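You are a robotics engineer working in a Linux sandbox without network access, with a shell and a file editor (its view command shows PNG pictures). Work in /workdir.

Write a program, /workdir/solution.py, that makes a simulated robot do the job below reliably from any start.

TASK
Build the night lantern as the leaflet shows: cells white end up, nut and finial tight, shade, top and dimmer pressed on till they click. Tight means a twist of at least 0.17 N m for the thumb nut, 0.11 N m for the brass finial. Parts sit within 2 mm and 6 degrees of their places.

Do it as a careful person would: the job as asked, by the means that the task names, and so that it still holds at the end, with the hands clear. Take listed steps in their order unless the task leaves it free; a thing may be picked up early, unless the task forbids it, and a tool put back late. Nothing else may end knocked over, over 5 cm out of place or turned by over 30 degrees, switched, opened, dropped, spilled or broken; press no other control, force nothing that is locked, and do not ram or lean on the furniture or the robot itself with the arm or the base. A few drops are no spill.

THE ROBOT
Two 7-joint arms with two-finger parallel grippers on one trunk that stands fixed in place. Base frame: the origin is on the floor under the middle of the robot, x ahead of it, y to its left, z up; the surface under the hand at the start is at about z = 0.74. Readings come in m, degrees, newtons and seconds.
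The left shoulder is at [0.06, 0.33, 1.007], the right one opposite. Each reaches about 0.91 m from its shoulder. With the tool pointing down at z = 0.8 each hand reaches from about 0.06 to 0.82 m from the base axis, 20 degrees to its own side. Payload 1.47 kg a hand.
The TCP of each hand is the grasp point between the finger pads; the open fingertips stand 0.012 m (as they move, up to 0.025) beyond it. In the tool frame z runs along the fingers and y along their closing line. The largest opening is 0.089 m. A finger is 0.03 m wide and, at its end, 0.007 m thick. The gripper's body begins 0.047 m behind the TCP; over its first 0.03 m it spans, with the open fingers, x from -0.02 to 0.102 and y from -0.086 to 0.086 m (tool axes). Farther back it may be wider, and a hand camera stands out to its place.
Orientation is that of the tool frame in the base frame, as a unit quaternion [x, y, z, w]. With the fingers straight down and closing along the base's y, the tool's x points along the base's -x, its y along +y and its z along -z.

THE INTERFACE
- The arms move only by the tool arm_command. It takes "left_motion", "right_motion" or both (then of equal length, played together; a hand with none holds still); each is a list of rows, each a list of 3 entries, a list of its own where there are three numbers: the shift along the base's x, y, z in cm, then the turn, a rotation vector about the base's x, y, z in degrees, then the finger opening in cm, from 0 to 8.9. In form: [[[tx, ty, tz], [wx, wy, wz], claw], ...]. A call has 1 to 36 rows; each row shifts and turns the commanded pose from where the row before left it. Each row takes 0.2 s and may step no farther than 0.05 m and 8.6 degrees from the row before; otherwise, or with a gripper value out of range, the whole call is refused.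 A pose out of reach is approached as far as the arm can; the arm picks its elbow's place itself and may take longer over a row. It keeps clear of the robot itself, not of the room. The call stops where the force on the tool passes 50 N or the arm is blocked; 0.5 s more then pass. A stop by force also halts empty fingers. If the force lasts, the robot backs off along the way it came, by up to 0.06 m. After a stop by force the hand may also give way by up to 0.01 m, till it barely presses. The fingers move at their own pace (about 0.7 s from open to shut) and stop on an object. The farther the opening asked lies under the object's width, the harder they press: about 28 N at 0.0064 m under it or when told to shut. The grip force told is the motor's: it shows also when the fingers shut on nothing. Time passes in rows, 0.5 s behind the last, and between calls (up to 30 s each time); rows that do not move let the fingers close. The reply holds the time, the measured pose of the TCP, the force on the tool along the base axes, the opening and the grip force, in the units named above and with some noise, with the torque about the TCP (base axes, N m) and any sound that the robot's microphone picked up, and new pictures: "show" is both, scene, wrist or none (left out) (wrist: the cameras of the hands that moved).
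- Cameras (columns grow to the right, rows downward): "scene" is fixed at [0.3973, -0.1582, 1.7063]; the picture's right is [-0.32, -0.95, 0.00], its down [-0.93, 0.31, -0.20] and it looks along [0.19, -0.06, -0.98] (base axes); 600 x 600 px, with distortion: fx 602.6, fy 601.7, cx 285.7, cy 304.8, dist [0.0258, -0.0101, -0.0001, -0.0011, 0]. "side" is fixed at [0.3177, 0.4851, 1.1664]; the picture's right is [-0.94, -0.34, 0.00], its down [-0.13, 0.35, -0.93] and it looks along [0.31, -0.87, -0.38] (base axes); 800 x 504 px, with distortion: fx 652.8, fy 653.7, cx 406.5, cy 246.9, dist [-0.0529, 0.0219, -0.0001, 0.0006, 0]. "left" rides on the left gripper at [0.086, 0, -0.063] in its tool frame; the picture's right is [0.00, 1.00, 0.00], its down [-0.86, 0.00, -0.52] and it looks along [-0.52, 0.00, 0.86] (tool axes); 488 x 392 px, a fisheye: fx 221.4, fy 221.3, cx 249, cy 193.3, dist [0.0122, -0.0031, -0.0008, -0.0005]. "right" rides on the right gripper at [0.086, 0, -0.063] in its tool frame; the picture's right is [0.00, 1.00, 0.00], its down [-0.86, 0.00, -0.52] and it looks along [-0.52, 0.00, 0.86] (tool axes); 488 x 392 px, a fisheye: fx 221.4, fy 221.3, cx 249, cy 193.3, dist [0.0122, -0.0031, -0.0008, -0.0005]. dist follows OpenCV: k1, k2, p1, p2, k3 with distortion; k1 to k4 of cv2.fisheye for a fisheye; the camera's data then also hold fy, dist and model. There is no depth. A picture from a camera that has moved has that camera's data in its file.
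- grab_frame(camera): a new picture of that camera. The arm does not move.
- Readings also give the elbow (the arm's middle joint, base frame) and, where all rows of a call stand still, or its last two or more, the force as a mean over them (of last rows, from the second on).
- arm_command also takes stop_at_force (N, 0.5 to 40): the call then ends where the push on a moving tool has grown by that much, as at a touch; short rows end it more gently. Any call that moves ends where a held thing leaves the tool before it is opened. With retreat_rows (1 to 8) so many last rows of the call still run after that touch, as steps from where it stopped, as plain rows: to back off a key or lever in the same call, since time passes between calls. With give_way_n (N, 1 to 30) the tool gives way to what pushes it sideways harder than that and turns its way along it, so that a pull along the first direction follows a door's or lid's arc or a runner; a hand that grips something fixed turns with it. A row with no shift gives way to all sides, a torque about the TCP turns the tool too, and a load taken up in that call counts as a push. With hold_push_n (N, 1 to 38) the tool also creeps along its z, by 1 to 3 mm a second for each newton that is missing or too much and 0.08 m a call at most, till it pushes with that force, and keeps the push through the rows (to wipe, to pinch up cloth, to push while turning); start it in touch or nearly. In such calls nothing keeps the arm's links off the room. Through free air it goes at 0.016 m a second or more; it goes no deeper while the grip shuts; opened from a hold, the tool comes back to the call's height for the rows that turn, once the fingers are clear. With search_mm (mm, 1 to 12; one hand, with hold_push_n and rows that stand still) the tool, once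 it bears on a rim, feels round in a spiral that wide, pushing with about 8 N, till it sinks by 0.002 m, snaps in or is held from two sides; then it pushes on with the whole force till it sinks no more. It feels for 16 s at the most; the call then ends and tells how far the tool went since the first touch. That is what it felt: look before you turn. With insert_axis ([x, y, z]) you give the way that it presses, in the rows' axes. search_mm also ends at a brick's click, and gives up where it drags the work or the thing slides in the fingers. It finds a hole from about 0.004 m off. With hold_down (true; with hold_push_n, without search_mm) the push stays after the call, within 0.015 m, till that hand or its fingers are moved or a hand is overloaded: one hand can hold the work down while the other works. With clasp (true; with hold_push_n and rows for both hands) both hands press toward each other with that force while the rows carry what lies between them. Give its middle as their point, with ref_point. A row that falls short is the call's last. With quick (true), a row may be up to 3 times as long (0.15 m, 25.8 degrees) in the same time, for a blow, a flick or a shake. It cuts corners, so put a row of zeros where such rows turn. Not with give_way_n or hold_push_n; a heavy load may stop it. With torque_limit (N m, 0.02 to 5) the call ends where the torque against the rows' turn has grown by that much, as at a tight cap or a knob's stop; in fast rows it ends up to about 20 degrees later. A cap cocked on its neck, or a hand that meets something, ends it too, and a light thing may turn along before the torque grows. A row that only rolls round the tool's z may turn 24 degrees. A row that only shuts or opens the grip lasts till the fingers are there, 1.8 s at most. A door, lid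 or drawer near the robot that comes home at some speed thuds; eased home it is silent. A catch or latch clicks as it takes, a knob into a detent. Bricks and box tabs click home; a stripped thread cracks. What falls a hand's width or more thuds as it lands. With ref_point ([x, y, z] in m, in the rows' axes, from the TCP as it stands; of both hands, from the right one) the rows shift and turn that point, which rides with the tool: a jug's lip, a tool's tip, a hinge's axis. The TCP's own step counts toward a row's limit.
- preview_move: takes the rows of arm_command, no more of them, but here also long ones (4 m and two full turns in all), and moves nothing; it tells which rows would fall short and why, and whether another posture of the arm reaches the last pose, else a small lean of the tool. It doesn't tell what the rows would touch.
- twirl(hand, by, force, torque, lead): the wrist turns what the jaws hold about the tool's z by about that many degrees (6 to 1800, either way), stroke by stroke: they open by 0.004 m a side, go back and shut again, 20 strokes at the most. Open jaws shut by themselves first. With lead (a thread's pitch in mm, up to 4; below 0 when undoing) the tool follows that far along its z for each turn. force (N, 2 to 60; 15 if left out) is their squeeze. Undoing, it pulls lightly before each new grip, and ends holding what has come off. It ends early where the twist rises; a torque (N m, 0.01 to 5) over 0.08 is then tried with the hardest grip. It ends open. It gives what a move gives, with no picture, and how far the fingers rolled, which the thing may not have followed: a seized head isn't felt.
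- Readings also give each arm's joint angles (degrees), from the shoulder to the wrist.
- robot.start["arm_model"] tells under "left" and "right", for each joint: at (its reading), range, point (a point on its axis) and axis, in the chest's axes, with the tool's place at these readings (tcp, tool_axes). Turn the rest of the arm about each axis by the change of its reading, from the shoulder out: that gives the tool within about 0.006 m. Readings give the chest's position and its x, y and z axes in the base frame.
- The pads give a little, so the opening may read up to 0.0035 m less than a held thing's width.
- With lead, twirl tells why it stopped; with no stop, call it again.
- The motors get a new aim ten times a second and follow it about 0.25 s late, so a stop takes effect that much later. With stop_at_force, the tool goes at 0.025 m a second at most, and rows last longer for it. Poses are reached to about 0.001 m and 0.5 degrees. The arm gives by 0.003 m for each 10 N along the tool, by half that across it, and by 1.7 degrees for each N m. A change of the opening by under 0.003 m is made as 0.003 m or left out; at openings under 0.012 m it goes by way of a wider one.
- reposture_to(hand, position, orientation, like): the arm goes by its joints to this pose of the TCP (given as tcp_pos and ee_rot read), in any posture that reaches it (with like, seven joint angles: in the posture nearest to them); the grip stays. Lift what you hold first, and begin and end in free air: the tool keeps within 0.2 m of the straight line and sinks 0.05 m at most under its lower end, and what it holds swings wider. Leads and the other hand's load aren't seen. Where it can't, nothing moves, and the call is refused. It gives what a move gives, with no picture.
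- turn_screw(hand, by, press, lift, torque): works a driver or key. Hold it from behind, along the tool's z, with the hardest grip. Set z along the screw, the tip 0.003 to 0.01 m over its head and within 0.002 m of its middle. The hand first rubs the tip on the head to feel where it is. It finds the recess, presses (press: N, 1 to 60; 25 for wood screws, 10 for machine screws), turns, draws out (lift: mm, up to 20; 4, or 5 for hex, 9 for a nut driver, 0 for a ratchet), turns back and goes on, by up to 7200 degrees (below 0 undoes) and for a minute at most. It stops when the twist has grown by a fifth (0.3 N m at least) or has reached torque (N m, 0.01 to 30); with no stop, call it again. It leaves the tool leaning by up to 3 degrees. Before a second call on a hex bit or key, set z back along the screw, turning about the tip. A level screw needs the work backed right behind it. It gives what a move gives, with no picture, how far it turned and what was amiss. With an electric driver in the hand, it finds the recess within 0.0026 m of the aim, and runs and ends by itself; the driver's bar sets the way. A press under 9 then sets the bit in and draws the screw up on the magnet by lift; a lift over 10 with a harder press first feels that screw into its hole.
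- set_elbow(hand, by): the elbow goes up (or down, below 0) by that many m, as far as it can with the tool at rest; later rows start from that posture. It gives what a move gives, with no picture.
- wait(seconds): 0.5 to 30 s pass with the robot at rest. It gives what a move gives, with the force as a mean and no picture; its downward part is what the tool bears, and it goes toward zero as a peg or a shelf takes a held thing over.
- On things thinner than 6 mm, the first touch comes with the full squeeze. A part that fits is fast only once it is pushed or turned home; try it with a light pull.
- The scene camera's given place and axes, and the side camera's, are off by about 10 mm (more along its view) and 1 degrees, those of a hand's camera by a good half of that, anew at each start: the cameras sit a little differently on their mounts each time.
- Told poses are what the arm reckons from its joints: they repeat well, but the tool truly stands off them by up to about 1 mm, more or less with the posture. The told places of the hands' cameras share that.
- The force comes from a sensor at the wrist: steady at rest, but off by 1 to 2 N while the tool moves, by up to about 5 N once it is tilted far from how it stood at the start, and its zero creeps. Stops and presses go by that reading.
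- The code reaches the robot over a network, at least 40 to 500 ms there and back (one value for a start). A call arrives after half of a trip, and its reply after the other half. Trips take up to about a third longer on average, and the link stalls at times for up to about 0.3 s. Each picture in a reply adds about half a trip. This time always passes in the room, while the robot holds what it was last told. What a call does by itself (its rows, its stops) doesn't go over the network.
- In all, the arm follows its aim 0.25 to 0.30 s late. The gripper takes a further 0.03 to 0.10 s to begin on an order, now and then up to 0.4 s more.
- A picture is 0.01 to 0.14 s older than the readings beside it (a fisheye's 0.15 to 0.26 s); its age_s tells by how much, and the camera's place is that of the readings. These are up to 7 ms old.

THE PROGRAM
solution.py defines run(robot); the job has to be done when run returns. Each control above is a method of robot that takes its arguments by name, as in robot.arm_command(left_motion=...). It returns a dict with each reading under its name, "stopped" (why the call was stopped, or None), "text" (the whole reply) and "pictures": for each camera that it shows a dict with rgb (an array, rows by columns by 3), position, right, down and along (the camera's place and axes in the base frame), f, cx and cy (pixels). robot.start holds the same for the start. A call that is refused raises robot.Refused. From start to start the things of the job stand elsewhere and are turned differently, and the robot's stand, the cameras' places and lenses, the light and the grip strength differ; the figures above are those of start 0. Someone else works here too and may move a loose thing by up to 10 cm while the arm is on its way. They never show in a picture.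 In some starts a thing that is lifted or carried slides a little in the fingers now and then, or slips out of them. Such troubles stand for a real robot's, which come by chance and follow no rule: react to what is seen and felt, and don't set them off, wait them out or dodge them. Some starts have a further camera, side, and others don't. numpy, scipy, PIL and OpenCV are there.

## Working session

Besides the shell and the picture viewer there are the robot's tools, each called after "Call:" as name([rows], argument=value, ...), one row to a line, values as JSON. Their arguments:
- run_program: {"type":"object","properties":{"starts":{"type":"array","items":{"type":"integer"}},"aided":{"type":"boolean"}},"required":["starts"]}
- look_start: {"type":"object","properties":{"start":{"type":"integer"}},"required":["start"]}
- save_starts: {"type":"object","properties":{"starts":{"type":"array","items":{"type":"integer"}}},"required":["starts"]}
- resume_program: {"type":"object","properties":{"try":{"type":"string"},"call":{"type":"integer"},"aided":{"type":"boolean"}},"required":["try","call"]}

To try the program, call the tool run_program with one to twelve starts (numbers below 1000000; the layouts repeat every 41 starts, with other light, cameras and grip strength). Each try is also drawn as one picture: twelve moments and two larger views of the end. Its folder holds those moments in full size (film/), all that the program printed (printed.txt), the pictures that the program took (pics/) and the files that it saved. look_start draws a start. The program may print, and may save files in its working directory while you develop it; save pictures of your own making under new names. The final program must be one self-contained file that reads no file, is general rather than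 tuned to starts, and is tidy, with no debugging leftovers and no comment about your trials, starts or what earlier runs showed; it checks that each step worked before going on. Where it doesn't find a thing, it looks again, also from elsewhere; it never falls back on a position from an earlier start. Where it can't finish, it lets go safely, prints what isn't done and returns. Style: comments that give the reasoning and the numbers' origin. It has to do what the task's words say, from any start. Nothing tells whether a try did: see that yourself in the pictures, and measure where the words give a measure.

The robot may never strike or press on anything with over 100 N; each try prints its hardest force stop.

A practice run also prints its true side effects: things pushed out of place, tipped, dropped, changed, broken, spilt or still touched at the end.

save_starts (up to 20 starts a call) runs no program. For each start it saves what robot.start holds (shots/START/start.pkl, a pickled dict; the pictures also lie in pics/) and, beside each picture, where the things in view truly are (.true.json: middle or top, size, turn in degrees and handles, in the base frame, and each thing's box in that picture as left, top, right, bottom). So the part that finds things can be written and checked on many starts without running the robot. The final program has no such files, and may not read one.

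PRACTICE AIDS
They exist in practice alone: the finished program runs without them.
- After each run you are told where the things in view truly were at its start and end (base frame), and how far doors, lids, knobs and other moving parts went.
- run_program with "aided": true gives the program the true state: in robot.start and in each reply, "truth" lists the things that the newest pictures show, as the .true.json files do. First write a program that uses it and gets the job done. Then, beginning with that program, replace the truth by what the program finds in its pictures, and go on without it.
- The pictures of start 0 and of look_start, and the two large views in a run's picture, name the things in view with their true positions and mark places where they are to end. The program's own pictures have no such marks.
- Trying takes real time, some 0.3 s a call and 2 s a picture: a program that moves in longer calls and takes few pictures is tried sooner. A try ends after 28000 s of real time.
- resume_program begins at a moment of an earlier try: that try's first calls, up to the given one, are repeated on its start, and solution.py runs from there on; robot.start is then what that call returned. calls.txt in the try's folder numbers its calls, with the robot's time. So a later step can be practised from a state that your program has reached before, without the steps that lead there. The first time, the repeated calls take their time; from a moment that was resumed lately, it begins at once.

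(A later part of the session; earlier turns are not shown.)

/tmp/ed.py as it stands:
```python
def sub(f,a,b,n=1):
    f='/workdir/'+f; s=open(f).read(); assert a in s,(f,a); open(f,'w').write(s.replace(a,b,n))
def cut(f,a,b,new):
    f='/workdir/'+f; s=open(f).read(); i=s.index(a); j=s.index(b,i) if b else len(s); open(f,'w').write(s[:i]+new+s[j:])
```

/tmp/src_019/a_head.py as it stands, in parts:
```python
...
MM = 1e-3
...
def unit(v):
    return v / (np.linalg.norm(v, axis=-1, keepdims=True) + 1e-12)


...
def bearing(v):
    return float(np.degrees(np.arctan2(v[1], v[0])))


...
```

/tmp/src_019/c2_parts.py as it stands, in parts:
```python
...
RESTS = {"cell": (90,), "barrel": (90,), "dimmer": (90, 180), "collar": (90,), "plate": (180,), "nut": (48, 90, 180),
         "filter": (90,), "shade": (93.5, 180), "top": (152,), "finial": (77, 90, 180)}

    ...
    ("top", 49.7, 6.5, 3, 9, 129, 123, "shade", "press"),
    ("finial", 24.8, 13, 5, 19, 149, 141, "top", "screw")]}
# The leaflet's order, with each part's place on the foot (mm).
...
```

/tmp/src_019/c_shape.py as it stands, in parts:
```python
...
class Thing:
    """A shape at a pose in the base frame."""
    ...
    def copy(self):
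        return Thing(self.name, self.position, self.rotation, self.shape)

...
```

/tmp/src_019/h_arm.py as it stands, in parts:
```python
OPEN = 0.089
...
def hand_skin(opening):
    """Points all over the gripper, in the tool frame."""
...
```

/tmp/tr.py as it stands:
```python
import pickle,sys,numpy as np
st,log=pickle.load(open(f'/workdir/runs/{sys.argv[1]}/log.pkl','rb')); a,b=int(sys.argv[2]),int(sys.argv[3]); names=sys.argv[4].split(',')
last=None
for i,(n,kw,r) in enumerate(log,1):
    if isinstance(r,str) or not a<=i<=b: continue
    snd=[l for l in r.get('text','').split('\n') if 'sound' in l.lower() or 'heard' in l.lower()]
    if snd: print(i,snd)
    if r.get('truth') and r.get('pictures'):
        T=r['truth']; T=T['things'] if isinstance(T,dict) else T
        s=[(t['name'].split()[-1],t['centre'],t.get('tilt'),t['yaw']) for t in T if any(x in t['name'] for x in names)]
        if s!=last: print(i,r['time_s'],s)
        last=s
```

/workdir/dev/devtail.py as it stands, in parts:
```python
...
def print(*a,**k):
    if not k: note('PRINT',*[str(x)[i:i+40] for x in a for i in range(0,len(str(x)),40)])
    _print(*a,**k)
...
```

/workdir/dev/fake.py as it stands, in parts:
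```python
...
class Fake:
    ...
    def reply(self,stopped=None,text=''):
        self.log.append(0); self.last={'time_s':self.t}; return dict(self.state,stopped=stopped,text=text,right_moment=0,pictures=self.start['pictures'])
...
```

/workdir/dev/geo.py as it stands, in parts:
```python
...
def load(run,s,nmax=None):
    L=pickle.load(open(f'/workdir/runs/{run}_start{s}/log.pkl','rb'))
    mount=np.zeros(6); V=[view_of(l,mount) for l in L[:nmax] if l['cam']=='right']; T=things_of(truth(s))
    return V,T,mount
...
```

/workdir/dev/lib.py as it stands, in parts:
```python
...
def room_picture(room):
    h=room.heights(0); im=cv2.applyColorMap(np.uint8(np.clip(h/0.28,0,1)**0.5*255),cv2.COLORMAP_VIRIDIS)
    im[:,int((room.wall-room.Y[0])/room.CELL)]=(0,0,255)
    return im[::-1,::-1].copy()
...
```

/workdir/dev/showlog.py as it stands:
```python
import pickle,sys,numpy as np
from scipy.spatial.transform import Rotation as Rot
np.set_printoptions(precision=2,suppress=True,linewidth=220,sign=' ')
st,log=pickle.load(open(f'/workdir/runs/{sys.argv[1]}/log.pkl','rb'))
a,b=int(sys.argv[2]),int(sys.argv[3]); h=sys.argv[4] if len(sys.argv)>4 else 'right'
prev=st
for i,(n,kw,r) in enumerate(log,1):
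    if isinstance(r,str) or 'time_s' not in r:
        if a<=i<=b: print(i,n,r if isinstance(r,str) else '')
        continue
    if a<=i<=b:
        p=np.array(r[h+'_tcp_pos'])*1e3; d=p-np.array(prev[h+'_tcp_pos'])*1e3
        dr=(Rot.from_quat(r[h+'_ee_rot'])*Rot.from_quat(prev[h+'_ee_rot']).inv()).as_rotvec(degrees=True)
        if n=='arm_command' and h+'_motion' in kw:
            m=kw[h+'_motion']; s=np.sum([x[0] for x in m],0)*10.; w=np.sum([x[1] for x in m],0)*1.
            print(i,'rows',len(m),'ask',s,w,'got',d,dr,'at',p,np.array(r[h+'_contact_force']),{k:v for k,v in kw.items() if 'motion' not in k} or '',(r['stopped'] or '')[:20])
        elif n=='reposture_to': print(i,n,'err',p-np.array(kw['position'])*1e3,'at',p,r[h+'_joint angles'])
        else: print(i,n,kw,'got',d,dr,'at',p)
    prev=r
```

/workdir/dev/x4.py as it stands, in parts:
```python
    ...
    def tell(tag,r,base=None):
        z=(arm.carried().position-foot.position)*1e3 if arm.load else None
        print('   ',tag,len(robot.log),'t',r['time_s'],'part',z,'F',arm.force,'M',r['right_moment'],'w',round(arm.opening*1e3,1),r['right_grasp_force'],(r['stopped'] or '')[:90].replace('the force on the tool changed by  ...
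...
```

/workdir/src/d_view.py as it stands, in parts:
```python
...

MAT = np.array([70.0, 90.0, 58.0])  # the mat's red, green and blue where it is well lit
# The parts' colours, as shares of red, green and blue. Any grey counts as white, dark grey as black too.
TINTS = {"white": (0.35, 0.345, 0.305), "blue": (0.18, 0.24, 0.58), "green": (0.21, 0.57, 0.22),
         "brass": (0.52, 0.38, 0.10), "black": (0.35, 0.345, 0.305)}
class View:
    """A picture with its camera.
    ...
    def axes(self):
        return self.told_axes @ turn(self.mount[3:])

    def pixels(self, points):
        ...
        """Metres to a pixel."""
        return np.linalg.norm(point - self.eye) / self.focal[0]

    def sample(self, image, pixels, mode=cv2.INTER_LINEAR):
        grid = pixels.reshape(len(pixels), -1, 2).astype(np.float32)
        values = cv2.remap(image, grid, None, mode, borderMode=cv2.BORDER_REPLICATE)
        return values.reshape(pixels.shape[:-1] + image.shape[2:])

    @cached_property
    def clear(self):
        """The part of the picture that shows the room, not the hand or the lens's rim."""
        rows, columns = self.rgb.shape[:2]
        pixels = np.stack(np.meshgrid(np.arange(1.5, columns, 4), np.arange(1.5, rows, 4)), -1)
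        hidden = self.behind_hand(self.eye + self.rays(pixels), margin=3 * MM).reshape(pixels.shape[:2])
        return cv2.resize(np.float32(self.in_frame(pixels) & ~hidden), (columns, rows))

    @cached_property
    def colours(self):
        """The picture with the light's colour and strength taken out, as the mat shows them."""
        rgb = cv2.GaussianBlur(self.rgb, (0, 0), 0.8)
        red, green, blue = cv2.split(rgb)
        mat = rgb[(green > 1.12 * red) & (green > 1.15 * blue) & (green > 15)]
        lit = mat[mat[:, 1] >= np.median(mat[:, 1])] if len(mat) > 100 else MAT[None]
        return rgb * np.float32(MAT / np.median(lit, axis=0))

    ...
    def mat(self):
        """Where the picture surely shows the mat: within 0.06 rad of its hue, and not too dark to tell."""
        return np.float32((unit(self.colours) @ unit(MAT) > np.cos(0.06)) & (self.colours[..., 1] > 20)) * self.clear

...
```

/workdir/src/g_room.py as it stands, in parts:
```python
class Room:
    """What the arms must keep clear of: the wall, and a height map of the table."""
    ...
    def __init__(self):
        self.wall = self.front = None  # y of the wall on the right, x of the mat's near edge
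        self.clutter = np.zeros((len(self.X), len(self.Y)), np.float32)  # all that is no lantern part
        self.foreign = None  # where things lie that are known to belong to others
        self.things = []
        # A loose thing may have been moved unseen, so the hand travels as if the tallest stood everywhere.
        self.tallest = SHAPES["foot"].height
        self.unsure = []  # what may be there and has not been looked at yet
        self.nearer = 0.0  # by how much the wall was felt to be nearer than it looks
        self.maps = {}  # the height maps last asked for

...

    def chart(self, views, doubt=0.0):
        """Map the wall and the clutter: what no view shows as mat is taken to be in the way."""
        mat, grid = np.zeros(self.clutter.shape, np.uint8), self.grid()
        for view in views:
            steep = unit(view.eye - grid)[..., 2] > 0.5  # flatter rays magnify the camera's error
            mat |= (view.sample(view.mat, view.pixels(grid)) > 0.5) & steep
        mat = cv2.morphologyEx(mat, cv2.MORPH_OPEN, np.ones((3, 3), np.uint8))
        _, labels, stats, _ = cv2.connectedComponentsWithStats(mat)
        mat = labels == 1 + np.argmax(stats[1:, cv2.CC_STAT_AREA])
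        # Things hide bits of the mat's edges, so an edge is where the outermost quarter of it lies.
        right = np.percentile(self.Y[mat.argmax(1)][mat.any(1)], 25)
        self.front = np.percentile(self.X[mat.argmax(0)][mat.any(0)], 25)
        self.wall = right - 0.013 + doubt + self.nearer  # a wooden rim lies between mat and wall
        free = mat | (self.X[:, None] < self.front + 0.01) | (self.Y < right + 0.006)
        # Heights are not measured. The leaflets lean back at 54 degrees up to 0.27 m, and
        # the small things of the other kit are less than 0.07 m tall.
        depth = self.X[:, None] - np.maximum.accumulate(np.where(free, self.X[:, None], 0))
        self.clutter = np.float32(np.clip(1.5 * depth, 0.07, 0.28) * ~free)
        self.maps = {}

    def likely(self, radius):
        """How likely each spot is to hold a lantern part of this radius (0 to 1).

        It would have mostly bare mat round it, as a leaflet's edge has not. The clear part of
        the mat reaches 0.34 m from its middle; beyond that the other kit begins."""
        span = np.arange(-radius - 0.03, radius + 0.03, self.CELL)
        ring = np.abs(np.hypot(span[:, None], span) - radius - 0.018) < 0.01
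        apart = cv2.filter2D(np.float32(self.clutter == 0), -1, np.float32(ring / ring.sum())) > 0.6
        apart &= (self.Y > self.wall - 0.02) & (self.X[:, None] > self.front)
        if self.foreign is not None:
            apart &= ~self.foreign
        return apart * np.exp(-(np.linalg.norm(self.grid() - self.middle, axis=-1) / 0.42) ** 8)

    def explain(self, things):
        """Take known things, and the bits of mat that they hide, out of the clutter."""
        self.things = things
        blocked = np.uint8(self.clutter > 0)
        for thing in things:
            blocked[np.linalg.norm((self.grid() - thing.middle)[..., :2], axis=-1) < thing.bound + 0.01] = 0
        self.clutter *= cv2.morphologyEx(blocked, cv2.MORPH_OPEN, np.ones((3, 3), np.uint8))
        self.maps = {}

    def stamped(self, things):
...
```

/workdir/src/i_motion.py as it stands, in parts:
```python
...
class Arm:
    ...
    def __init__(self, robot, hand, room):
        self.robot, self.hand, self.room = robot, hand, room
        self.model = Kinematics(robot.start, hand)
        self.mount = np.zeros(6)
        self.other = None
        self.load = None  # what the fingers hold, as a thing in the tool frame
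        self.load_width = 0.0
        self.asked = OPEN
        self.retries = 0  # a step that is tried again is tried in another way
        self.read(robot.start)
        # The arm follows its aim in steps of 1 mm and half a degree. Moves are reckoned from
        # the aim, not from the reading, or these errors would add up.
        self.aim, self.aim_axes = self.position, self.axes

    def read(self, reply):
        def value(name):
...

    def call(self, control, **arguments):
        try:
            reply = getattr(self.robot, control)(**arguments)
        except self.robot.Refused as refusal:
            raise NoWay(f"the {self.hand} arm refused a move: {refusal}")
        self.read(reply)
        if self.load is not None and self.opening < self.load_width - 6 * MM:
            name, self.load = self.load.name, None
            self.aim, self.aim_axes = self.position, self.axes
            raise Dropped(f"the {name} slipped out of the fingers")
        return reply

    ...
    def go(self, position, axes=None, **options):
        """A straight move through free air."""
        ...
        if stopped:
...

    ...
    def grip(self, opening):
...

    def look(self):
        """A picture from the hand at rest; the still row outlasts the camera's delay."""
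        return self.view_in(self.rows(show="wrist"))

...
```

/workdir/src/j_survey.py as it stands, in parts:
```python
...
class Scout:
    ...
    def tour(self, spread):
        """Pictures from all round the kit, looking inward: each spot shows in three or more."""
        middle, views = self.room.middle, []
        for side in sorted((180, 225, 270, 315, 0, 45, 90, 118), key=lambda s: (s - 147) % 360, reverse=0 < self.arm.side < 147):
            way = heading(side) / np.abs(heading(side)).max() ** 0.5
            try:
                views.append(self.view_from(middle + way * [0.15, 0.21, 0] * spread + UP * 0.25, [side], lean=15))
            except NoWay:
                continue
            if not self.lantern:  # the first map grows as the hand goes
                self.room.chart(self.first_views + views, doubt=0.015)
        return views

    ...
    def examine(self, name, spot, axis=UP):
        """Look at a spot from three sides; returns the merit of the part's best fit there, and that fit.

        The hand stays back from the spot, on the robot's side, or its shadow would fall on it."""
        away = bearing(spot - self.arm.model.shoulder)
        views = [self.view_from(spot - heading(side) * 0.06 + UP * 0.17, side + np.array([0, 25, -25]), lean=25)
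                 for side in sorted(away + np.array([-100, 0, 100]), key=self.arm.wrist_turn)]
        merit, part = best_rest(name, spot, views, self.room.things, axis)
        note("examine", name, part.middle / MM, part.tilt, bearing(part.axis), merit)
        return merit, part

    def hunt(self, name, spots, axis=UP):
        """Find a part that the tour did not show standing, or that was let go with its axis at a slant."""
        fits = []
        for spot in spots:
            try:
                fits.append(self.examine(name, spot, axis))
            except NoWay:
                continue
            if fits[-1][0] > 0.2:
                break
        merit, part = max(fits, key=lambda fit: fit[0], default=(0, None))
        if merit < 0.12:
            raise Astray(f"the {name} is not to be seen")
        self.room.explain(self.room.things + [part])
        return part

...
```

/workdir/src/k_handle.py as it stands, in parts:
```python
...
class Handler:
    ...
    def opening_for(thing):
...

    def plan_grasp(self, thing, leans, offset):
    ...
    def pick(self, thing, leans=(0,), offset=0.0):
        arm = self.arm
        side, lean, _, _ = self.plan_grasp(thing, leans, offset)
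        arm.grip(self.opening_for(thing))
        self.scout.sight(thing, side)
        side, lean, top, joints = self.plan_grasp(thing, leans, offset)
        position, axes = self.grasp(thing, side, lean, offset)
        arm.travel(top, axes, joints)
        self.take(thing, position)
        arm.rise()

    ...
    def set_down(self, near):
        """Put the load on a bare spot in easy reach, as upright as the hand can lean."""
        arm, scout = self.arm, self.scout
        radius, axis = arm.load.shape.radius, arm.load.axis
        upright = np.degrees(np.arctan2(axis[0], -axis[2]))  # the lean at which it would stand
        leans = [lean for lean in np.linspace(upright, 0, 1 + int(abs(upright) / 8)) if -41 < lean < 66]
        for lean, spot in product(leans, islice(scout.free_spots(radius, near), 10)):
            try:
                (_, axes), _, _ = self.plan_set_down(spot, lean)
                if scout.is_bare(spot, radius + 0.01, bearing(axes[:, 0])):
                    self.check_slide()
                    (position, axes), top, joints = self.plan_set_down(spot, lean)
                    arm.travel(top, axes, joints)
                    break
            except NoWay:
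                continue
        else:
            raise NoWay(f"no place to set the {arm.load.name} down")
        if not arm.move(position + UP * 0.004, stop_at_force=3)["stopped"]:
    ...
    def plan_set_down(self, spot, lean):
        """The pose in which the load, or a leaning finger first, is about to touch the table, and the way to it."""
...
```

```bash
cd /workdir; for r in 017_start11 017_start2 020_start5 016_start16; do echo "== $r"; python3 /tmp/tr.py $r 1 5000 zzz 2>&1 | grep -v "\[\]" | head -40; done; python3 dev/showlog.py 017_start2 432 450; python3 dev/showlog.py 020_start5 1355 1370
```

```text
== 017_start11
146 ['heard: snap']
468 ['heard: snap']
480 ['heard: thud']
520 ['heard: snap']
== 017_start2
151 ['heard: snap']
398 ['heard: snap']
418 ['heard: snap']
== 020_start5
33 ['heard: thud']
467 ['heard: snap']
1162 ['heard: snap']
1181 ['heard: snap']
1195 ['heard: thud']
1358 ['heard: pop']
== 016_start16
432 reposture_to err [ 0.6   0.27  0.26] at [ 675.7 -231.4  947.7] [-129.9, -51.7, 110.1, 74.5, 47.9, 84.4, -15.5]
433 rows 1 ask [ 0.  0.  0.] [ 0.  0.  0.] got [-0.1 -0.2 -0.2] [ 0.   -0.11 -0.11] at [ 675.6 -231.6  947.5] [-0.3  0.   0.2] {'show': 'wrist'} 
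434 rows 1 ask [ -0.3    0.   -10.85] [ 0.  0.  0.] got [ -0.4  -0.2 -10.9] [-0.    0.11  0.  ] at [ 675.2 -231.8  936.6] [-0.3  0.   0.3] {'stop_at_force': 3} 
435 rows 10 ask [ 0.  0. -9.] [ 0.  0.  0.] got [-0.5  0.2 -4.8] [ 0.11  0.    0.  ] at [ 674.7 -231.6  931.8] [-0.6  0.2  0.6] {'stop_at_force': 2.5} stopped in row 7 (ri
436 rows 3 ask [ 0.  0.  0.] [ 0.  0.  0.] got [ 0.  0.  0.] [ 0.   -0.11 -0.  ] at [ 674.7 -231.6  931.8] [-0.6  0.1  2.9] {'hold_push_n': 3} 
437 rows 5 ask [ 0.  0.  3.] [ 0.  0.  0.] got [-0.1  0.   0. ] [ 0.  0.  0.] at [ 674.6 -231.6  931.8] [ 0.2  0.  -1.4] {'stop_at_force': 3} 
438 rows 1 ask [ 0.    0.    3.78] [ 0.  0.  0.] got [ 0.2 -0.7  5.3] [-0.34  0.23 -0.23] at [ 674.8 -232.3  937.1] [-0.2 -0.2  0.2]  
439 rows 1 ask [ 0.64 -0.24 -3.  ] [ 0.  0.  0.] got [ 1.2  0.3 -2.9] [ 0.  0.  0.] at [ 676.  -232.   934.2] [-0.1 -0.1  0. ]  
440 rows 9 ask [ 0.  0. -8.] [ 0.  0.  0.] got [-1.1  0.3 -2.1] [ 0.11  0.11  0.  ] at [ 674.9 -231.7  932.1] [-3.1  0.2  1.6] {'stop_at_force': 2.5} stopped in row 4 (ri
441 rows 3 ask [ 0.  0.  0.] [ 0.  0.  0.] got [ 0.1  0.   0. ] [ 0.  0.  0.] at [ 675.  -231.7  932.1] [-3.8  0.4  2.7] {'hold_push_n': 3} 
442 rows 5 ask [ 0.  0.  3.] [ 0.  0.  0.] got [-0.2  0.   0. ] [ 0.   -0.11  0.  ] at [ 674.8 -231.7  932.1] [-1.6  0.1 -0.1] {'stop_at_force': 3} stopped in row 5 (ri
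443 rows 8 ask [ 0.  0.  0.] [   0.    0. -180.] got [ 0.3 -0.1 -0.5] [ -0.36  -0.18 179.54] at [ 675.1 -231.8  931.6] [-1.1  0.5  3.2] {'hold_push_n': 4, 'torque_limit': 0.1} 
444 rows 1 ask [ 0.  0.  0.] [ 0.  0.  0.] got [ 0.3 -0.4 -2.2] [-0.   -0.    0.57] at [ 675.4 -232.2  929.4] [-0.2  0.   0.6]  
445 rows 1 ask [-0.3   0.53 -5.01] [-0.11  0.11 -0.  ] got [ 0.1  1.  -4.4] [ 0.  0.  0.] at [ 675.5 -231.2  925. ] [-0.2  0.   0.6]  
446 rows 14 ask [ 0.  0.  0.] [   0.    0.  315.] got [-0.3  0.9  0. ] [ -0.3    0.27 -44.78] at [ 675.2 -230.3  925. ] [-0.4  0.3  0.8]  
447 rows 1 ask [-0.1  -1.37 -0.61] [ 0.17 -0.19 -0.  ] got [-0.3 -2.4 -0.5] [ 0.42 -0.17 -0.36] at [ 674.9 -232.7  924.5] [-0.3  0.1  0.4]  
448 rows 1 ask [ 0.  0.  0.] [ 0.  0.  0.] got [ 0.3  0.3 -0.3] [ 0.11 -0.04  0.11] at [ 675.2 -232.4  924.2] [ 0.7  0.5  1.9]  
449 rows 14 ask [ 0.  0.  0.] [   0.   -0. -315.] got [ 0.2  0.3 -0.7] [-0.12 -0.47 44.81] at [ 675.4 -232.1  923.5] [ 0.2  1.8  4.7] {'hold_push_n': 4, 'torque_limit': 0.1} 
450 rows 1 ask [ 0.  0.  0.] [ 0.  0.  0.] got [-0.1  0.  -0.2] [ 0.    0.11 -0.11] at [ 675.3 -232.1  923.3] [-0.4  0.2  0.7]  
1355 reposture_to err [ 0.34 -0.04 -0.12] at [ 576.1 -161.1  946.4] [-100.7, -46.6, 96.6, 98.3, 47.1, 79.6, 122.5]
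1356 rows 1 ask [ 0.  0.  0.] [ 0.  0.  0.] got [ 0.  -0.1  0.2] [ 0.  0.  0.] at [ 576.1 -161.2  946.6] [ 1.5  1.5 -1.2] {'show': 'wrist'} 
1357 rows 1 ask [ -0.2   -0.2  -15.03] [ 0.  0.  0.] got [ -0.6  -0.8 -15.5] [-0.   -0.   -0.51] at [ 575.5 -162.   931.1] [ 1.5  1.5 -1.2] {'stop_at_force': 3} 
1358 rows 11 ask [  0.   0. -10.] [ 0.  0.  0.] got [-0.4  1.2 -5. ] [ 0.06  0.15  0.15] at [ 575.1 -160.8  926.1] [ 1.   1.4 -1.8] {'stop_at_force': 2.5} stopped in row 8 (ri
1359 rows 3 ask [ 0.  0.  0.] [ 0.  0.  0.] got [ 0.2  0.  -0.3] [-0.   -0.   -0.15] at [ 575.3 -160.8  925.8] [-0.6  1.7  4.6] {'hold_push_n': 3} 
1360 rows 3 ask [ 0.   0.   1.5] [ 0.  0.  0.] got [-0.2  0.1  0.1] [ 0.    0.    0.15] at [ 575.1 -160.7  925.9] [ 0.7  1.6  1.4]  
1361 rows 3 ask [ 0.   0.   1.5] [ 0.  0.  0.] got [-0.1  0.   0. ] [-0.06 -0.15  0.  ] at [ 575.  -160.7  925.9] [ 1.2  1.5 -0.5]  
1362 rows 3 ask [ 0.   0.   1.5] [ 0.  0.  0.] got [ 0.2  0.1  1.7] [ 0.06  0.15 -0.  ] at [ 575.2 -160.6  927.6] [ 1.5  1.6 -1.9]  
1363 rows 3 ask [ 0.   0.   1.5] [ 0.  0.  0.] got [ 0.2 -0.5  1.6] [-0.06 -0.15  0.  ] at [ 575.4 -161.1  929.2] [ 1.6  1.7 -1.9]  
1364 rows 1 ask [ 0.   0.   4.3] [ 0.  0.  0.] got [ 0.7 -0.2  4.1] [ 0.  0.  0.] at [ 576.1 -161.3  933.3] [ 1.6  1.2 -1.9]  
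1365 rows 1 ask [ 0.15 -1.13 -1.7 ] [ 0.  0.  0.] got [-0.8 -0.8 -1.8] [ 0.  0.  0.] at [ 575.3 -162.1  931.5] [ 1.5  1.4 -1.9] {'stop_at_force': 3} 
1366 rows 11 ask [  0.   0. -10.] [ 0.  0.  0.] got [ 0.5 -0.5 -1.8] [ 0.  0.  0.] at [ 575.8 -162.6  929.7] [ 1.7  1.5 -0.9] {'stop_at_force': 2.5} stopped in row 6 (ri
1367 rows 3 ask [ 0.  0.  0.] [ 0.  0.  0.] got [ 0.2 -0.7 -0.4] [ 0.21  0.09 -0.  ] at [ 576.  -163.3  929.3] [ 0.1  1.   4.1] {'hold_push_n': 3} 
1368 rows 3 ask [ 0.   0.   1.5] [ 0.  0.  0.] got [ 0.   0.6  0.2] [-0.17 -0.19 -0.11] at [ 576.  -162.7  929.5] [ 1.9  0.7  1.7]  
1369 rows 3 ask [ 0.   0.   1.5] [ 0.  0.  0.] got [-0.1  0.1  0. ] [ 0.06  0.15  0.11] at [ 575.9 -162.6  929.5] [ 1.7  1.3 -0.5]  
1370 rows 3 ask [ 0.   0.   1.5] [ 0.  0.  0.] got [-0.2  0.   1.9] [ 0.  0.  0.] at [ 575.7 -162.6  931.4] [ 1.4  1.5 -1.6]  
```

```bash
cd /workdir; sed -n '/^523 /,$p' runs/017_start11/notes.txt | head -40; python3 dev/showlog.py 017_start11 548 565; ls runs
```

```text
523 819 inspect top 0.83 0.37 0.82
523 819 MOUNT finial
527 830 sight finial [-0.08  0.06] 0.47
530 837 grip finial -150 15 24.7
533 841 bare 437 0
534 842 in hand 0.06 [0.22, 0.22]
542 854 sight finial [-0.27  0.14] 0.51
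545 860 grip finial -150 0 24.7
548 864 sight foot [-1.74  0.17] 0.41
548 864 guide [ 0.29 -0.24] [1.04 0.09] 0.38
550 866 in hand -0.28 [0.25, 0.25]
553 870 peck 0 0 [ 1.05 -0.21 -1.8 ] [ 3.2 -1.   2.6]
554 872 pull True 147.2 [ 2.2 -0.9 -0.4]
559 880 grip finial 165 0 24.7
560 884 stroke 315.39 315.39 146.2 [-0.04, 0.04, 0.02] None
565 892 grip finial 165 0 24.7
566 896 stroke 315.14 630.54 145.02 [0.02, 0.15, 0.02] None
571 904 grip finial 165 0 24.7
572 908 stroke 315.39 945.93 144.05 [0.12, 0.05, 0.02] None
577 916 grip finial 165 0 24.7
578 920 stroke 315.17 1261.1 143.27 [0.04, 0.12, 0.03] None
583 928 grip finial 165 0 24.7
584 933 stroke 315.27 1576.37 142.2 [0.05, 0.14, 0.04] None
589 940 grip finial 165 0 24.3
590 944 stroke 315.04 1891.4 141.42 [0.06, 0.07, 0.02] None
595 951 grip finial 165 0 24.7
596 955 stroke 256.72 2148.13 141.05 [0.08, -0.04, -0.06] stopped in row 13 (right hand): the torq
601 961 grip finial 134 0 24.3
602 964 tighten 17.44 140.7 [0.08, 0.0, -0.06] stopped in row 7 (right hand): the torqu
605 967 inspect finial 1.51 0.2 0.8
605 967 PRINT to do []
548 rows 1 ask [ 0.  0.  0.] [ 0.  0.  0.] got [ 0.  -0.4  0.2] [ 0.14 -0.08  0.  ] at [671.8 -62.  941. ] [-0.1 -0.1 -0.6] {'show': 'wrist'} 
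549 reposture_to err [-0.55  0.13 -0.42] at [ 596.3 -104.8  946.5] [-105.3, -49.1, 102.6, 87.8, 48.1, 81.8, 144.9]
550 rows 1 ask [ 0.  0.  0.] [ 0.  0.  0.] got [ 0.5  0.1  0.1] [ 0.  0.  0.] at [ 596.8 -104.7  946.6] [ 0.  -0.3 -0.7] {'show': 'wrist'} 
551 rows 1 ask [ -0.33  -0.19 -16.02] [ 0.  0.  0.] got [ -0.6   0.  -15.8] [ 0.  0.  0.] at [ 596.2 -104.7  930.8] [ 0.1 -0.1 -0.8] {'stop_at_force': 3} 
552 rows 10 ask [ 0.  0. -9.] [ 0.  0.  0.] got [ 0.9 -0.4 -4.3] [ 0.03 -0.11  0.  ] at [ 597.1 -105.1  926.5] [ 2.7 -1.2 -1. ] {'stop_at_force': 2.5} stopped in row 7 (ri
553 rows 3 ask [ 0.  0.  0.] [ 0.  0.  0.] got [ 0.3 -0.2 -1.4] [ 0.14 -0.08  0.  ] at [ 597.4 -105.3  925.1] [ 3.2 -1.   2.6] {'hold_push_n': 3} 
554 rows 5 ask [ 0.  0.  3.] [ 0.  0.  0.] got [ 0.   0.1  0. ] [-0.11 -0.03 -0.  ] at [ 597.4 -105.2  925.1] [ 2.2 -0.9 -0.4] {'stop_at_force': 3} stopped in row 5 (ri
555 rows 1 ask [ 0.  0.  0.] [ 0.  0.  0.] got [-1.   0.2 -0.1] [ 0.19  0.17  0.11] at [ 596.4 -105.   925. ] [ 0.1 -0.1 -0.2]  
556 rows 1 ask [ 0.45  0.07  0.1 ] [-0.03  0.11  0.  ] got [ 0.  0.  0.] [ 0.  0.  0.] at [ 596.4 -105.   925. ] [ 0.2  0.  -0.3]  
557 rows 14 ask [ 0.  0.  0.] [   0.    0.  315.] got [ 0.7 -0.1  0.7] [ -0.02   0.23 -44.73] at [ 597.1 -105.1  925.7] [ 0.2 -0.3 -0.2]  
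558 rows 1 ask [-0.25  0.17 -0.6 ] [-0.01 -0.11 -0.  ] got [-0.2  0.5 -1.3] [-0.    0.   -0.24] at [ 596.9 -104.6  924.4] [ 0.1 -0.5 -0.4]  
559 rows 1 ask [ 0.  0.  0.] [ 0.  0.  0.] got [ 0.  -0.2  0.1] [ 0.  0.  0.] at [ 596.9 -104.8  924.5] [-0.4 -0.9  0. ]  
560 rows 14 ask [ 0.  0.  0.] [   0.   -0. -315.] got [-0.1 -1.2 -1. ] [ 0.15 -0.13 44.61] at [ 596.8 -106.   923.5] [-1.4 -2.9  3.4] {'hold_push_n': 4, 'torque_limit': 0.1} 
561 rows 1 ask [ 0.  0.  0.] [ 0.  0.  0.] got [-0.1  0.   0. ] [-0.08 -0.14 -0.  ] at [ 596.7 -106.   923.5] [ 0.1 -0.1 -0.3]  
562 rows 1 ask [ 0.15  1.07  0.52] [-0.03  0.11  0.  ] got [ 0.5  2.8 -2.4] [-0.   -0.    0.47] at [ 597.2 -103.2  921.1] [ 0.1  0.1 -0.3]  
563 rows 14 ask [ 0.  0.  0.] [   0.    0.  315.] got [-0.5 -0.2 -0.3] [  0.13   0.15 -44.95] at [ 596.7 -103.4  920.8] [ 0.3  0.2 -0.3]  
564 rows 1 ask [ 0.15 -1.53  3.22] [-0.11  0.01  0.  ] got [ 0.2 -1.6  3.2] [ 0.    0.   -0.13] at [ 596.9 -105.   924. ] [-0.4  0.1  0.1]  
565 rows 1 ask [ 0.  0.  0.] [ 0.  0.  0.] got [ 0.  -0.1 -0.1] [ 0.  0.  0.] at [ 596.9 -105.1  923.9] [-0.3  0.  -0.1]  
003_start0
004_start10
004_start19
004_start26
005_start16
006_start16
007_start19
008_start19
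009_start19
010_start11
010_start16
010_start18
011_start18
012_start18
013_start18
014_start17
014_start2
014_start6
014_start8
015_start13
015_start14
015_start20
015_start24
015_start25
015_start27
015_start28
016_start11
016_start16
017_start11
017_start17
017_start2
017_start6
018_start11
019_start16
019_start18
020_start22
020_start5
```

```bash
cd /workdir; cat dev/replay.py dev/lib.py; cat /tmp/r1.py /tmp/ex5.py; python3 - <<'E'
import pickle
st,log=pickle.load(open('/workdir/runs/017_start2/log.pkl','rb'))
r=log[150][2]; print({k:v for k,v in r.items() if k not in('pictures',)})
for n,kw,r in log:
    if 'search_mm' in kw: print(r['text'])
E
```

```text
"""replay a logged try through a given solution file, up to call n; gives its namespace and builder"""
import sys,pickle,os; sys.path.insert(0,'/workdir/dev')
from common import *
class Stop(BaseException): pass
class Replay:
    class Refused(Exception): pass
    def __init__(self,run,n):
        self.start,self.rec=pickle.load(open(f'/workdir/runs/{run}/log.pkl','rb')); self.n=n; self.i=0; self.truth=self.start.get('truth'); self.log=[]
    def __getattr__(self,name):
        def call(**kw):
            if self.i>=self.n: raise Stop()
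            n,k,r=self.rec[self.i]; self.i+=1
            if n!=name: print('DIVERGED at',self.i,n,name); raise Stop()
            if isinstance(r,str): raise self.Refused(r)
            if r.get('truth'): self.truth=r['truth']
            return r
        return call
def replay(run,n,sol,hook=None):
    G={}; exec(compile(open(sol).read(),sol,'exec'),G); G['note']=lambda *a: None; G['print']=print
    rb=Replay(run,n); b=G['Builder'](rb)
    if hook: hook(G,b)
    try: b.build()
    except Stop: pass
    return G,b
def room_picture(room):
    h=room.heights(0); im=cv2.applyColorMap(np.uint8(np.clip(h/0.28,0,1)**0.5*255),cv2.COLORMAP_VIRIDIS)
    im[:,int((room.wall-room.Y[0])/room.CELL)]=(0,0,255)
    return im[::-1,::-1].copy()
import sys,glob; sys.path.insert(0,'/workdir/dev')
from common import *
for _f in sorted(glob.glob('/workdir/src/*.py'),key=lambda f:f.split('/')[-1].replace('c2','cz')):
    exec(compile(open(_f).read(),_f,'exec'))
np.set_printoptions(precision=2,suppress=True,linewidth=200)
NAME={'lantern foot':'foot','green cell':'cell','battery barrel':'barrel','brass collar':'collar','light plate':'plate','amber filter':'filter','thumb nut':'nut','lantern shade':'shade','lantern top':'top','brass finial':'finial','dimmer cap':'dimmer'}
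def things_of(T): return [Thing(NAME[t['name']],[*t['centre'][:2],0.74],about_z(t['yaw'])) for t in T if t['name'] in NAME]
def true_wall(s): return [t for t in truth(s) if t['name'] in('anchor winch','foremast')][0]['centre'][1]-0.665
def hand_of(r,h): return (np.array(r[h+'_tcp_pos']),Rotation.from_quat(r[h+'_ee_rot']).as_matrix(),r[h+'_gripper_width'])
def room_picture(room):
    h=room.heights(0); im=cv2.applyColorMap(np.uint8(np.clip(h/0.28,0,1)**0.5*255),cv2.COLORMAP_VIRIDIS)
    im[:,int((room.wall-room.Y[0])/room.CELL)]=(0,0,255)
    return im[::-1,::-1].copy()
class FakeRobot:
    class Refused(Exception): pass
    def __init__(self,s): self.start=start(s)
SURVEYS=sorted(glob.glob('/workdir/runs/01[456]_start*'))
def load_views(run,limit=None,mount=None):
    st,log=pickle.load(open(run+'/log.pkl','rb')); mount=np.zeros(6) if mount is None else mount
    views=[View(r['pictures']['right'],mount,hand_of(r,'right')) for n,kw,r in log if not isinstance(r,str) and r.get('pictures') and 'right' in r['pictures']]
    return int(run.split('start')[-1]),st,views[:limit],mount
def note(*a): pass
import sys; sys.path.insert(0,'/workdir/dev')
from replay import *
run,n=sys.argv[1],int(sys.argv[2])
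G,b=replay(run,n,'/tmp/sol_020.py')
print(b.room.wall,b.room.front,b.room.tallest,[(t.name,t.position.round(3).tolist(),round(t.tilt)) for t in b.room.things+b.room.unsure])
cv2.imwrite(f'/tmp/room_{run}.png',room_picture(b.room))
import sys,time; sys.path.insert(0,'/workdir/dev')
from lib import *
D=pickle.load(open('/tmp/tours.pkl','rb'))
names=[n for n,_ in STEPS]
for s,(mount,vs,th) in list(D.items())[int(sys.argv[1])::2]:
    th=[Thing(*t) for t in th]; views=[View(p,mount,h) for p,h in vs[:8]]
    room=Room(); room.chart(views); S=Search(room,views)
    foot=S.peaks('foot',1)[0][0]
    found=S.parts(names,[foot])
    err=[(p.name,round(min(np.linalg.norm(p.position-t.position) for t in th if t.name==p.name)/MM)) for p in found]
    d=[t for t in th if t.name=='dimmer'][0]
    print(s,len(found),[e for e in err if e[1]>2],'dimmer',[('*' if np.linalg.norm(t.position-d.position)<0.008 else '')+str(round(v,2)) for t,v in S.peaks('dimmer',8)])
{'stopped': None, 'text': "time_s: 274.3\nleft_tcp_pos: [0.3296, 0.42, 1.0802]\nleft_ee_rot: [-0.706, 0.708, 0.001, 0.001]\nleft_contact_force: [-0.1, -0.1, -0.1]\nleft_mean force: [-0.13, -0.02, -0.06]\nleft_moment: [0.01, -0.03, 0.0]\nleft_gripper_width: 0.0889\nleft_grasp_force: 0.2\nleft_joint angles: [-68.8, -47.8, 31.3, 130.0, 22.5, 93.0, -135.4]\nleft_elbow: [0.0179, 0.1459, 1.2369]\nright_tcp_pos: [0.6274, -0.2327, 0.7845]\nright_ee_rot: [0.024, 1.0, 0.002, 0.003]\nright_contact_force: [-6.3, 0.6, 17.7]\nright_mean force: [-5.71, 0.49, 16.75]\nright_moment: [-0.02, -0.05, -0.02]\nright_gripper_width: 0.0167\nright_grasp_force: 27.8\nright_joint angles: [-119.4, -60.0, 113.1, 98.2, 61.1, 65.8, 157.5]\nright_elbow: [0.2319, -0.124, 1.1362]\nright joints allow a turn about the tool's z of: [20.0, -360.0]\nchest position: [-0.0007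, 0.0001, 1.0069]\nchest axes: [[1.0, 0.0, 0.0005], [0.0, 1.0, -0.0001], [-0.0005, 0.0001, 1.0]]\nheard: snap", 'time_s': 274.3, 'left_tcp_pos': [0.3296, 0.42, 1.0802], 'left_ee_rot': [-0.706, 0.708, 0.001, 0.001], 'left_contact_force': [-0.1, -0.1, -0.1], 'left_mean force': [-0.13, -0.02, -0.06], 'left_moment': [0.01, -0.03, 0.0], 'left_gripper_width': 0.0889, 'left_grasp_force': 0.2, 'left_joint angles': [-68.8, -47.8, 31.3, 130.0, 22.5, 93.0, -135.4], 'left_elbow': [0.0179, 0.1459, 1.2369], 'right_tcp_pos': [0.6274, -0.2327, 0.7845], 'right_ee_rot': [0.024, 1.0, 0.002, 0.003], 'right_contact_force': [-6.3, 0.6, 17.7], 'right_mean force': [-5.71, 0.49, 16.75], 'right_moment': [-0.02, -0.05, -0.02], 'right_gripper_width': 0.0167, 'right_grasp_force': 27.8, 'right_joint angles': [-119.4, -60.0, 113.1, 98.2, 61.1, 65.8, 157.5], 'right_elbow': [0.2319, -0.124, 1.1362], "right joints allow a turn about the tool's z of": [20.0, -360.0], 'chest position': [-0.0007, 0.0001, 1.0069], 'chest axes': [[1.0, 0.0, 0.0005], [0.0, 1.0, -0.0001], [-0.0005, 0.0001, 1.0]], 'heard': 'snap'}
```

```bash
cd /workdir; cp -r src /tmp/src_020; cat > /tmp/m1.py <<'E'
import sys; sys.path.insert(0,'/workdir/dev')
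from lib import *
D=pickle.load(open('/tmp/tours.pkl','rb'))
def newmat(self):
    c=self.colours; share=c/(c.sum(-1,keepdims=True)+1e-3)-1/3; way=MAT/MAT.sum()-1/3
    along=share@way/(way@way); across=np.linalg.norm(share-along[...,None]*way,axis=-1)
    dark=c[...,1]<45
    loose=dark&(along>0.65)&(along<2)&(across<0.045)&(c[...,1]>14)
    return np.float32(loose|(unit(c)@unit(MAT)>np.cos(0.06))&(c[...,1]>20))*self.clear
ims=[]
for s,(mount,vs,th) in list(D.items()):
    th=[Thing(*t) for t in th]; row=[]
    views=[View(p,mount,h) for p,h in vs[:8]]
    for k in range(2):
        if k:
            for v in views: v.__dict__['mat']=newmat(v)
        room=Room(); room.chart(views); room.explain(th); room.things=[]; row.append(room_picture(room)[60:,120:][::2,::2])
    im=np.hstack(row); cv2.putText(im,str(s),(5,20),0,0.7,(255,255,255),2); ims.append(im)
while len(ims)%3: ims.append(ims[0]*0)
cv2.imwrite('/tmp/m1.png',np.vstack([np.hstack(ims[i:i+3]) for i in range(0,len(ims),3)]))
E
export OMP_NUM_THREADS=1; python3 /tmp/m1.py
```

```text
(no output)
```

View /tmp/m1.png

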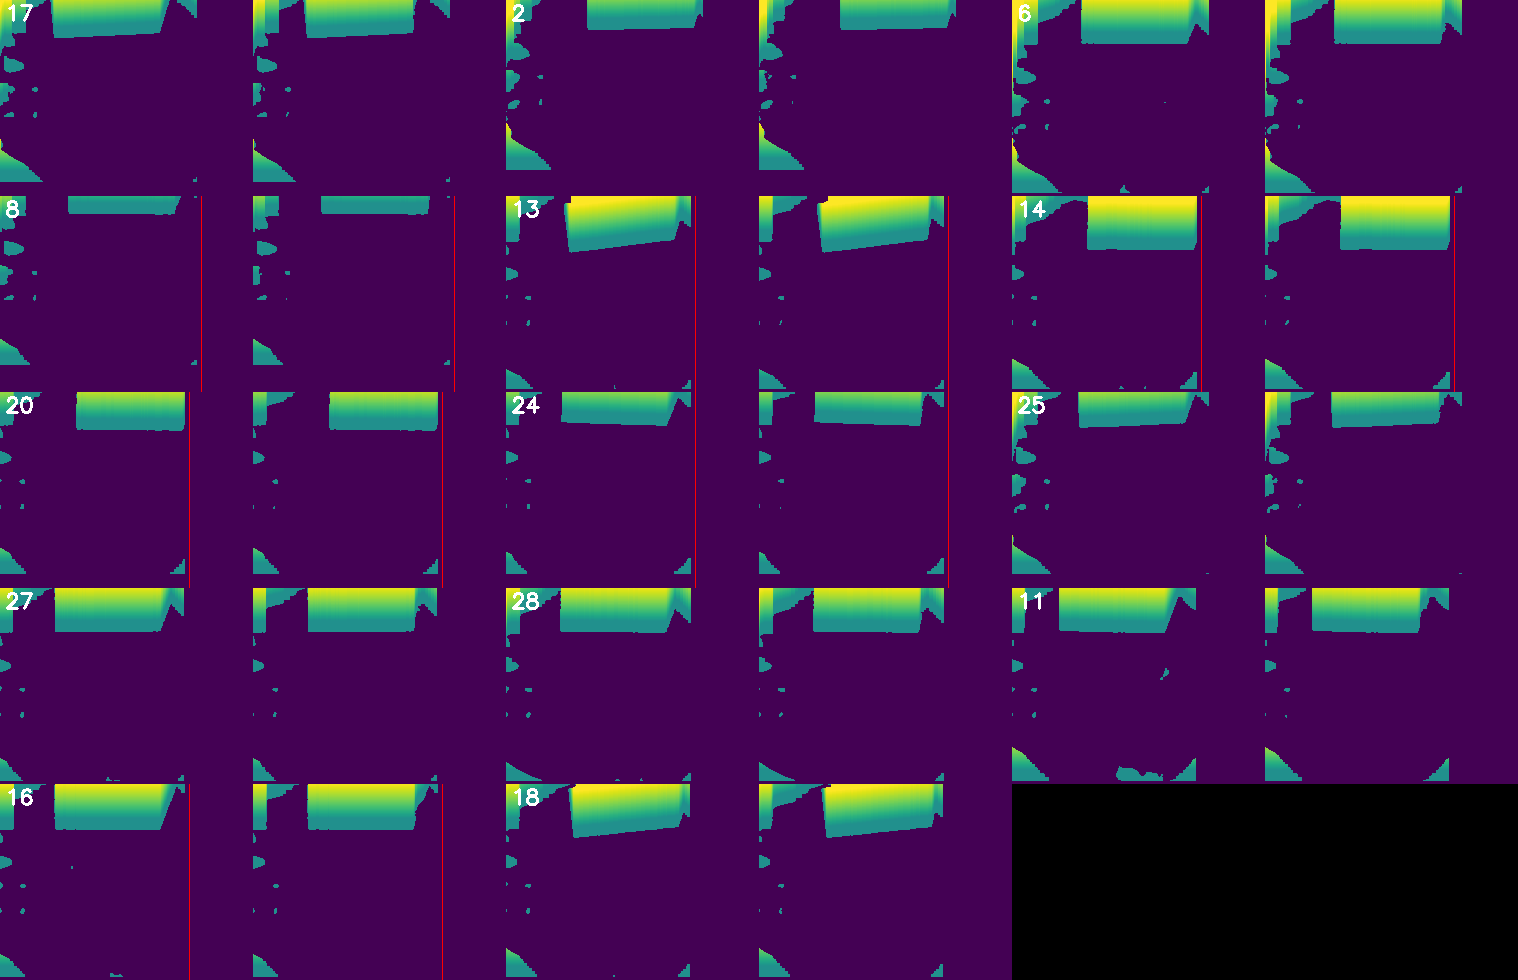

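```bash
cd /workdir; cat > /tmp/e21.py <<'E'
import sys; sys.path.insert(0,'/tmp')
from ed import *
# mat in shadow
sub('src/d_view.py','''MAT = np.array([70.0, 90.0, 58.0])  # the mat's red, green and blue where it is well lit
''','''MAT = np.array([70.0, 90.0, 58.0])  # the mat's red, green and blue where it is well lit
SHADED_MAT = np.array([18.0, 24.0, 12.5])  # and under the arm, where only the room's warmer light gets
''')
cut('src/d_view.py','''        """Where the picture surely shows the mat: within''','''    @cached_property
    def tints''','''        """Where the picture surely shows the mat: within 0.07 rad of its hue, and not too dark to tell."""
        hue, light = unit(self.colours), self.colours[..., 1]
        lit = (hue @ unit(MAT) > np.cos(0.06)) & (light > 20)
        shaded = (hue @ unit(SHADED_MAT) > np.cos(0.07)) & (light > 14) & (light < 45)
        return np.float32(lit | shaded) * self.clear

''')
# room
cut('src/g_room.py','''    def chart(self, views, doubt=0.0):''','''    def likely(''','''    def chart(self, views, doubt=0.0):
        """Map the wall and the clutter: what no view has shown as mat is taken to be in the way.

        `doubt` is the error of a camera that has not been fitted yet; what it shows is not kept."""
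        mat, grid = self.mat.copy(), self.grid()
        for view in views:
            steep = unit(view.eye - grid)[..., 2] > 0.5  # flatter rays magnify the camera's error
            mat |= (view.sample(view.mat, view.pixels(grid)) > 0.5) & steep
        mat = cv2.morphologyEx(np.uint8(mat), cv2.MORPH_OPEN, np.ones((3, 3), np.uint8))
        _, labels, stats, _ = cv2.connectedComponentsWithStats(mat)
        mat = labels == 1 + np.argmax(stats[1:, cv2.CC_STAT_AREA])
        if not doubt:
            self.mat = mat
        # Things hide bits of the mat's edges, so an edge is where the outermost quarter of it lies.
        right = np.percentile(self.Y[mat.argmax(1)][mat.any(1)], 25)
        self.front = np.percentile(self.X[mat.argmax(0)][mat.any(0)], 25)
        self.wall = right - 0.013 + doubt + self.nearer  # a wooden rim lies between mat and wall
        self.block(~mat & (self.X[:, None] > self.front + 0.01) & (self.Y > right + 0.006))

    def block(self, blocked):
        """Give the clutter its heights, which are not measured.

        The leaflets lean back at 54 degrees up to 0.27 m; the other kit's small things are under 0.07 m."""
        depth = self.X[:, None] - np.maximum.accumulate(np.where(blocked, 0, self.X[:, None]))
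        self.clutter = np.float32(np.clip(1.5 * depth, 0.07, 0.28) * blocked)
        self.maps = {}

''')
sub('src/g_room.py','''        self.clutter *= cv2.morphologyEx(blocked, cv2.MORPH_OPEN, np.ones((3, 3), np.uint8))
        self.maps = {}
''','''        self.block(cv2.morphologyEx(blocked, cv2.MORPH_OPEN, np.ones((3, 3), np.uint8)) > 0)
''')
sub('src/g_room.py','''        self.foreign = None''','''        self.mat = self.clutter > 0  # where the bare mat has been seen
        self.foreign = None''')
# arm
sub('src/i_motion.py','''        self.retries = 0  # a step''','''        self.clicks = 0  # snap fits heard to take, less those heard to let go again
        self.retries = 0  # a step''')
sub('src/i_motion.py','''        self.read(reply)
        if self.load is not None and''','''        self.read(reply)
        heard = reply.get("heard") or ""
        self.clicks += heard.count("snap") - heard.count("pop")
        if self.load is not None and''')
sub('src/i_motion.py','''    def look(self):''','''    def spread(self, opening):
        """Open the empty fingers in the air, a step away from the wall if they need the room."""
        lack = self.room.wall + 0.01 - (hand_skin(opening) @ self.axes[1]).min() - self.position[1]
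        if lack > 0:
            self.go(self.aim + [0, lack + 2 * MM, 0])
        if opening != self.asked:
            self.grip(opening)

    def look(self):''')
sub('src/j_survey.py','''        middle, views = self.room.middle, []
''','''        middle, views = self.room.middle, []
        self.arm.spread(OPEN)  # shut fingers would hide the middle of each picture
''')
sub('src/j_survey.py','''        away = bearing(spot - self.arm.model.shoulder)
''','''        away = bearing(spot - self.arm.model.shoulder)
        self.arm.spread(OPEN)
''')
sub('src/j_survey.py','if fits[-1][0] > 0.2:','if fits[-1][0] > 0.15:  # the part scores 0.16 to 0.4, other things 0.02')
sub('src/j_survey.py','if merit < 0.12:','if merit < 0.1:')
sub('src/k_handle.py','arm.grip(self.opening_for(thing))','arm.spread(self.opening_for(thing))')
sub('src/k_handle.py','''                (_, axes), _, _ = self.plan_set_down(spot, lean)
''','''                (_, axes), _, _ = self.plan_set_down(spot, lean)
                self.plan_grasp(Thing(arm.load.name, spot), (0,), 0.0)  # it has to be taken up again
''')
sub('src/c2_parts.py','"finial": (77, 90, 180)','"finial": (75, 90, 180)')
sub('src/c2_parts.py','("finial", 24.8, 13, 5, 19, 149, 141','("finial", 24.8, 13, 5, 19, 150, 141')
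E
python3 /tmp/e21.py; sed -i 's/^        if k:$/        if 0:/' /tmp/m1.py; python3 - <<'E'
import re
s=open('/tmp/m1.py').read().replace('for k in range(2)','for k in range(1)').replace('len(ims)%3','len(ims)%5').replace('ims[i:i+3]','ims[i:i+5]').replace('len(ims),3)','len(ims),5)'); open('/tmp/m1.py','w').write(s)
E
export OMP_NUM_THREADS=1; python3 /tmp/m1.py
```

```text
(no output)
```

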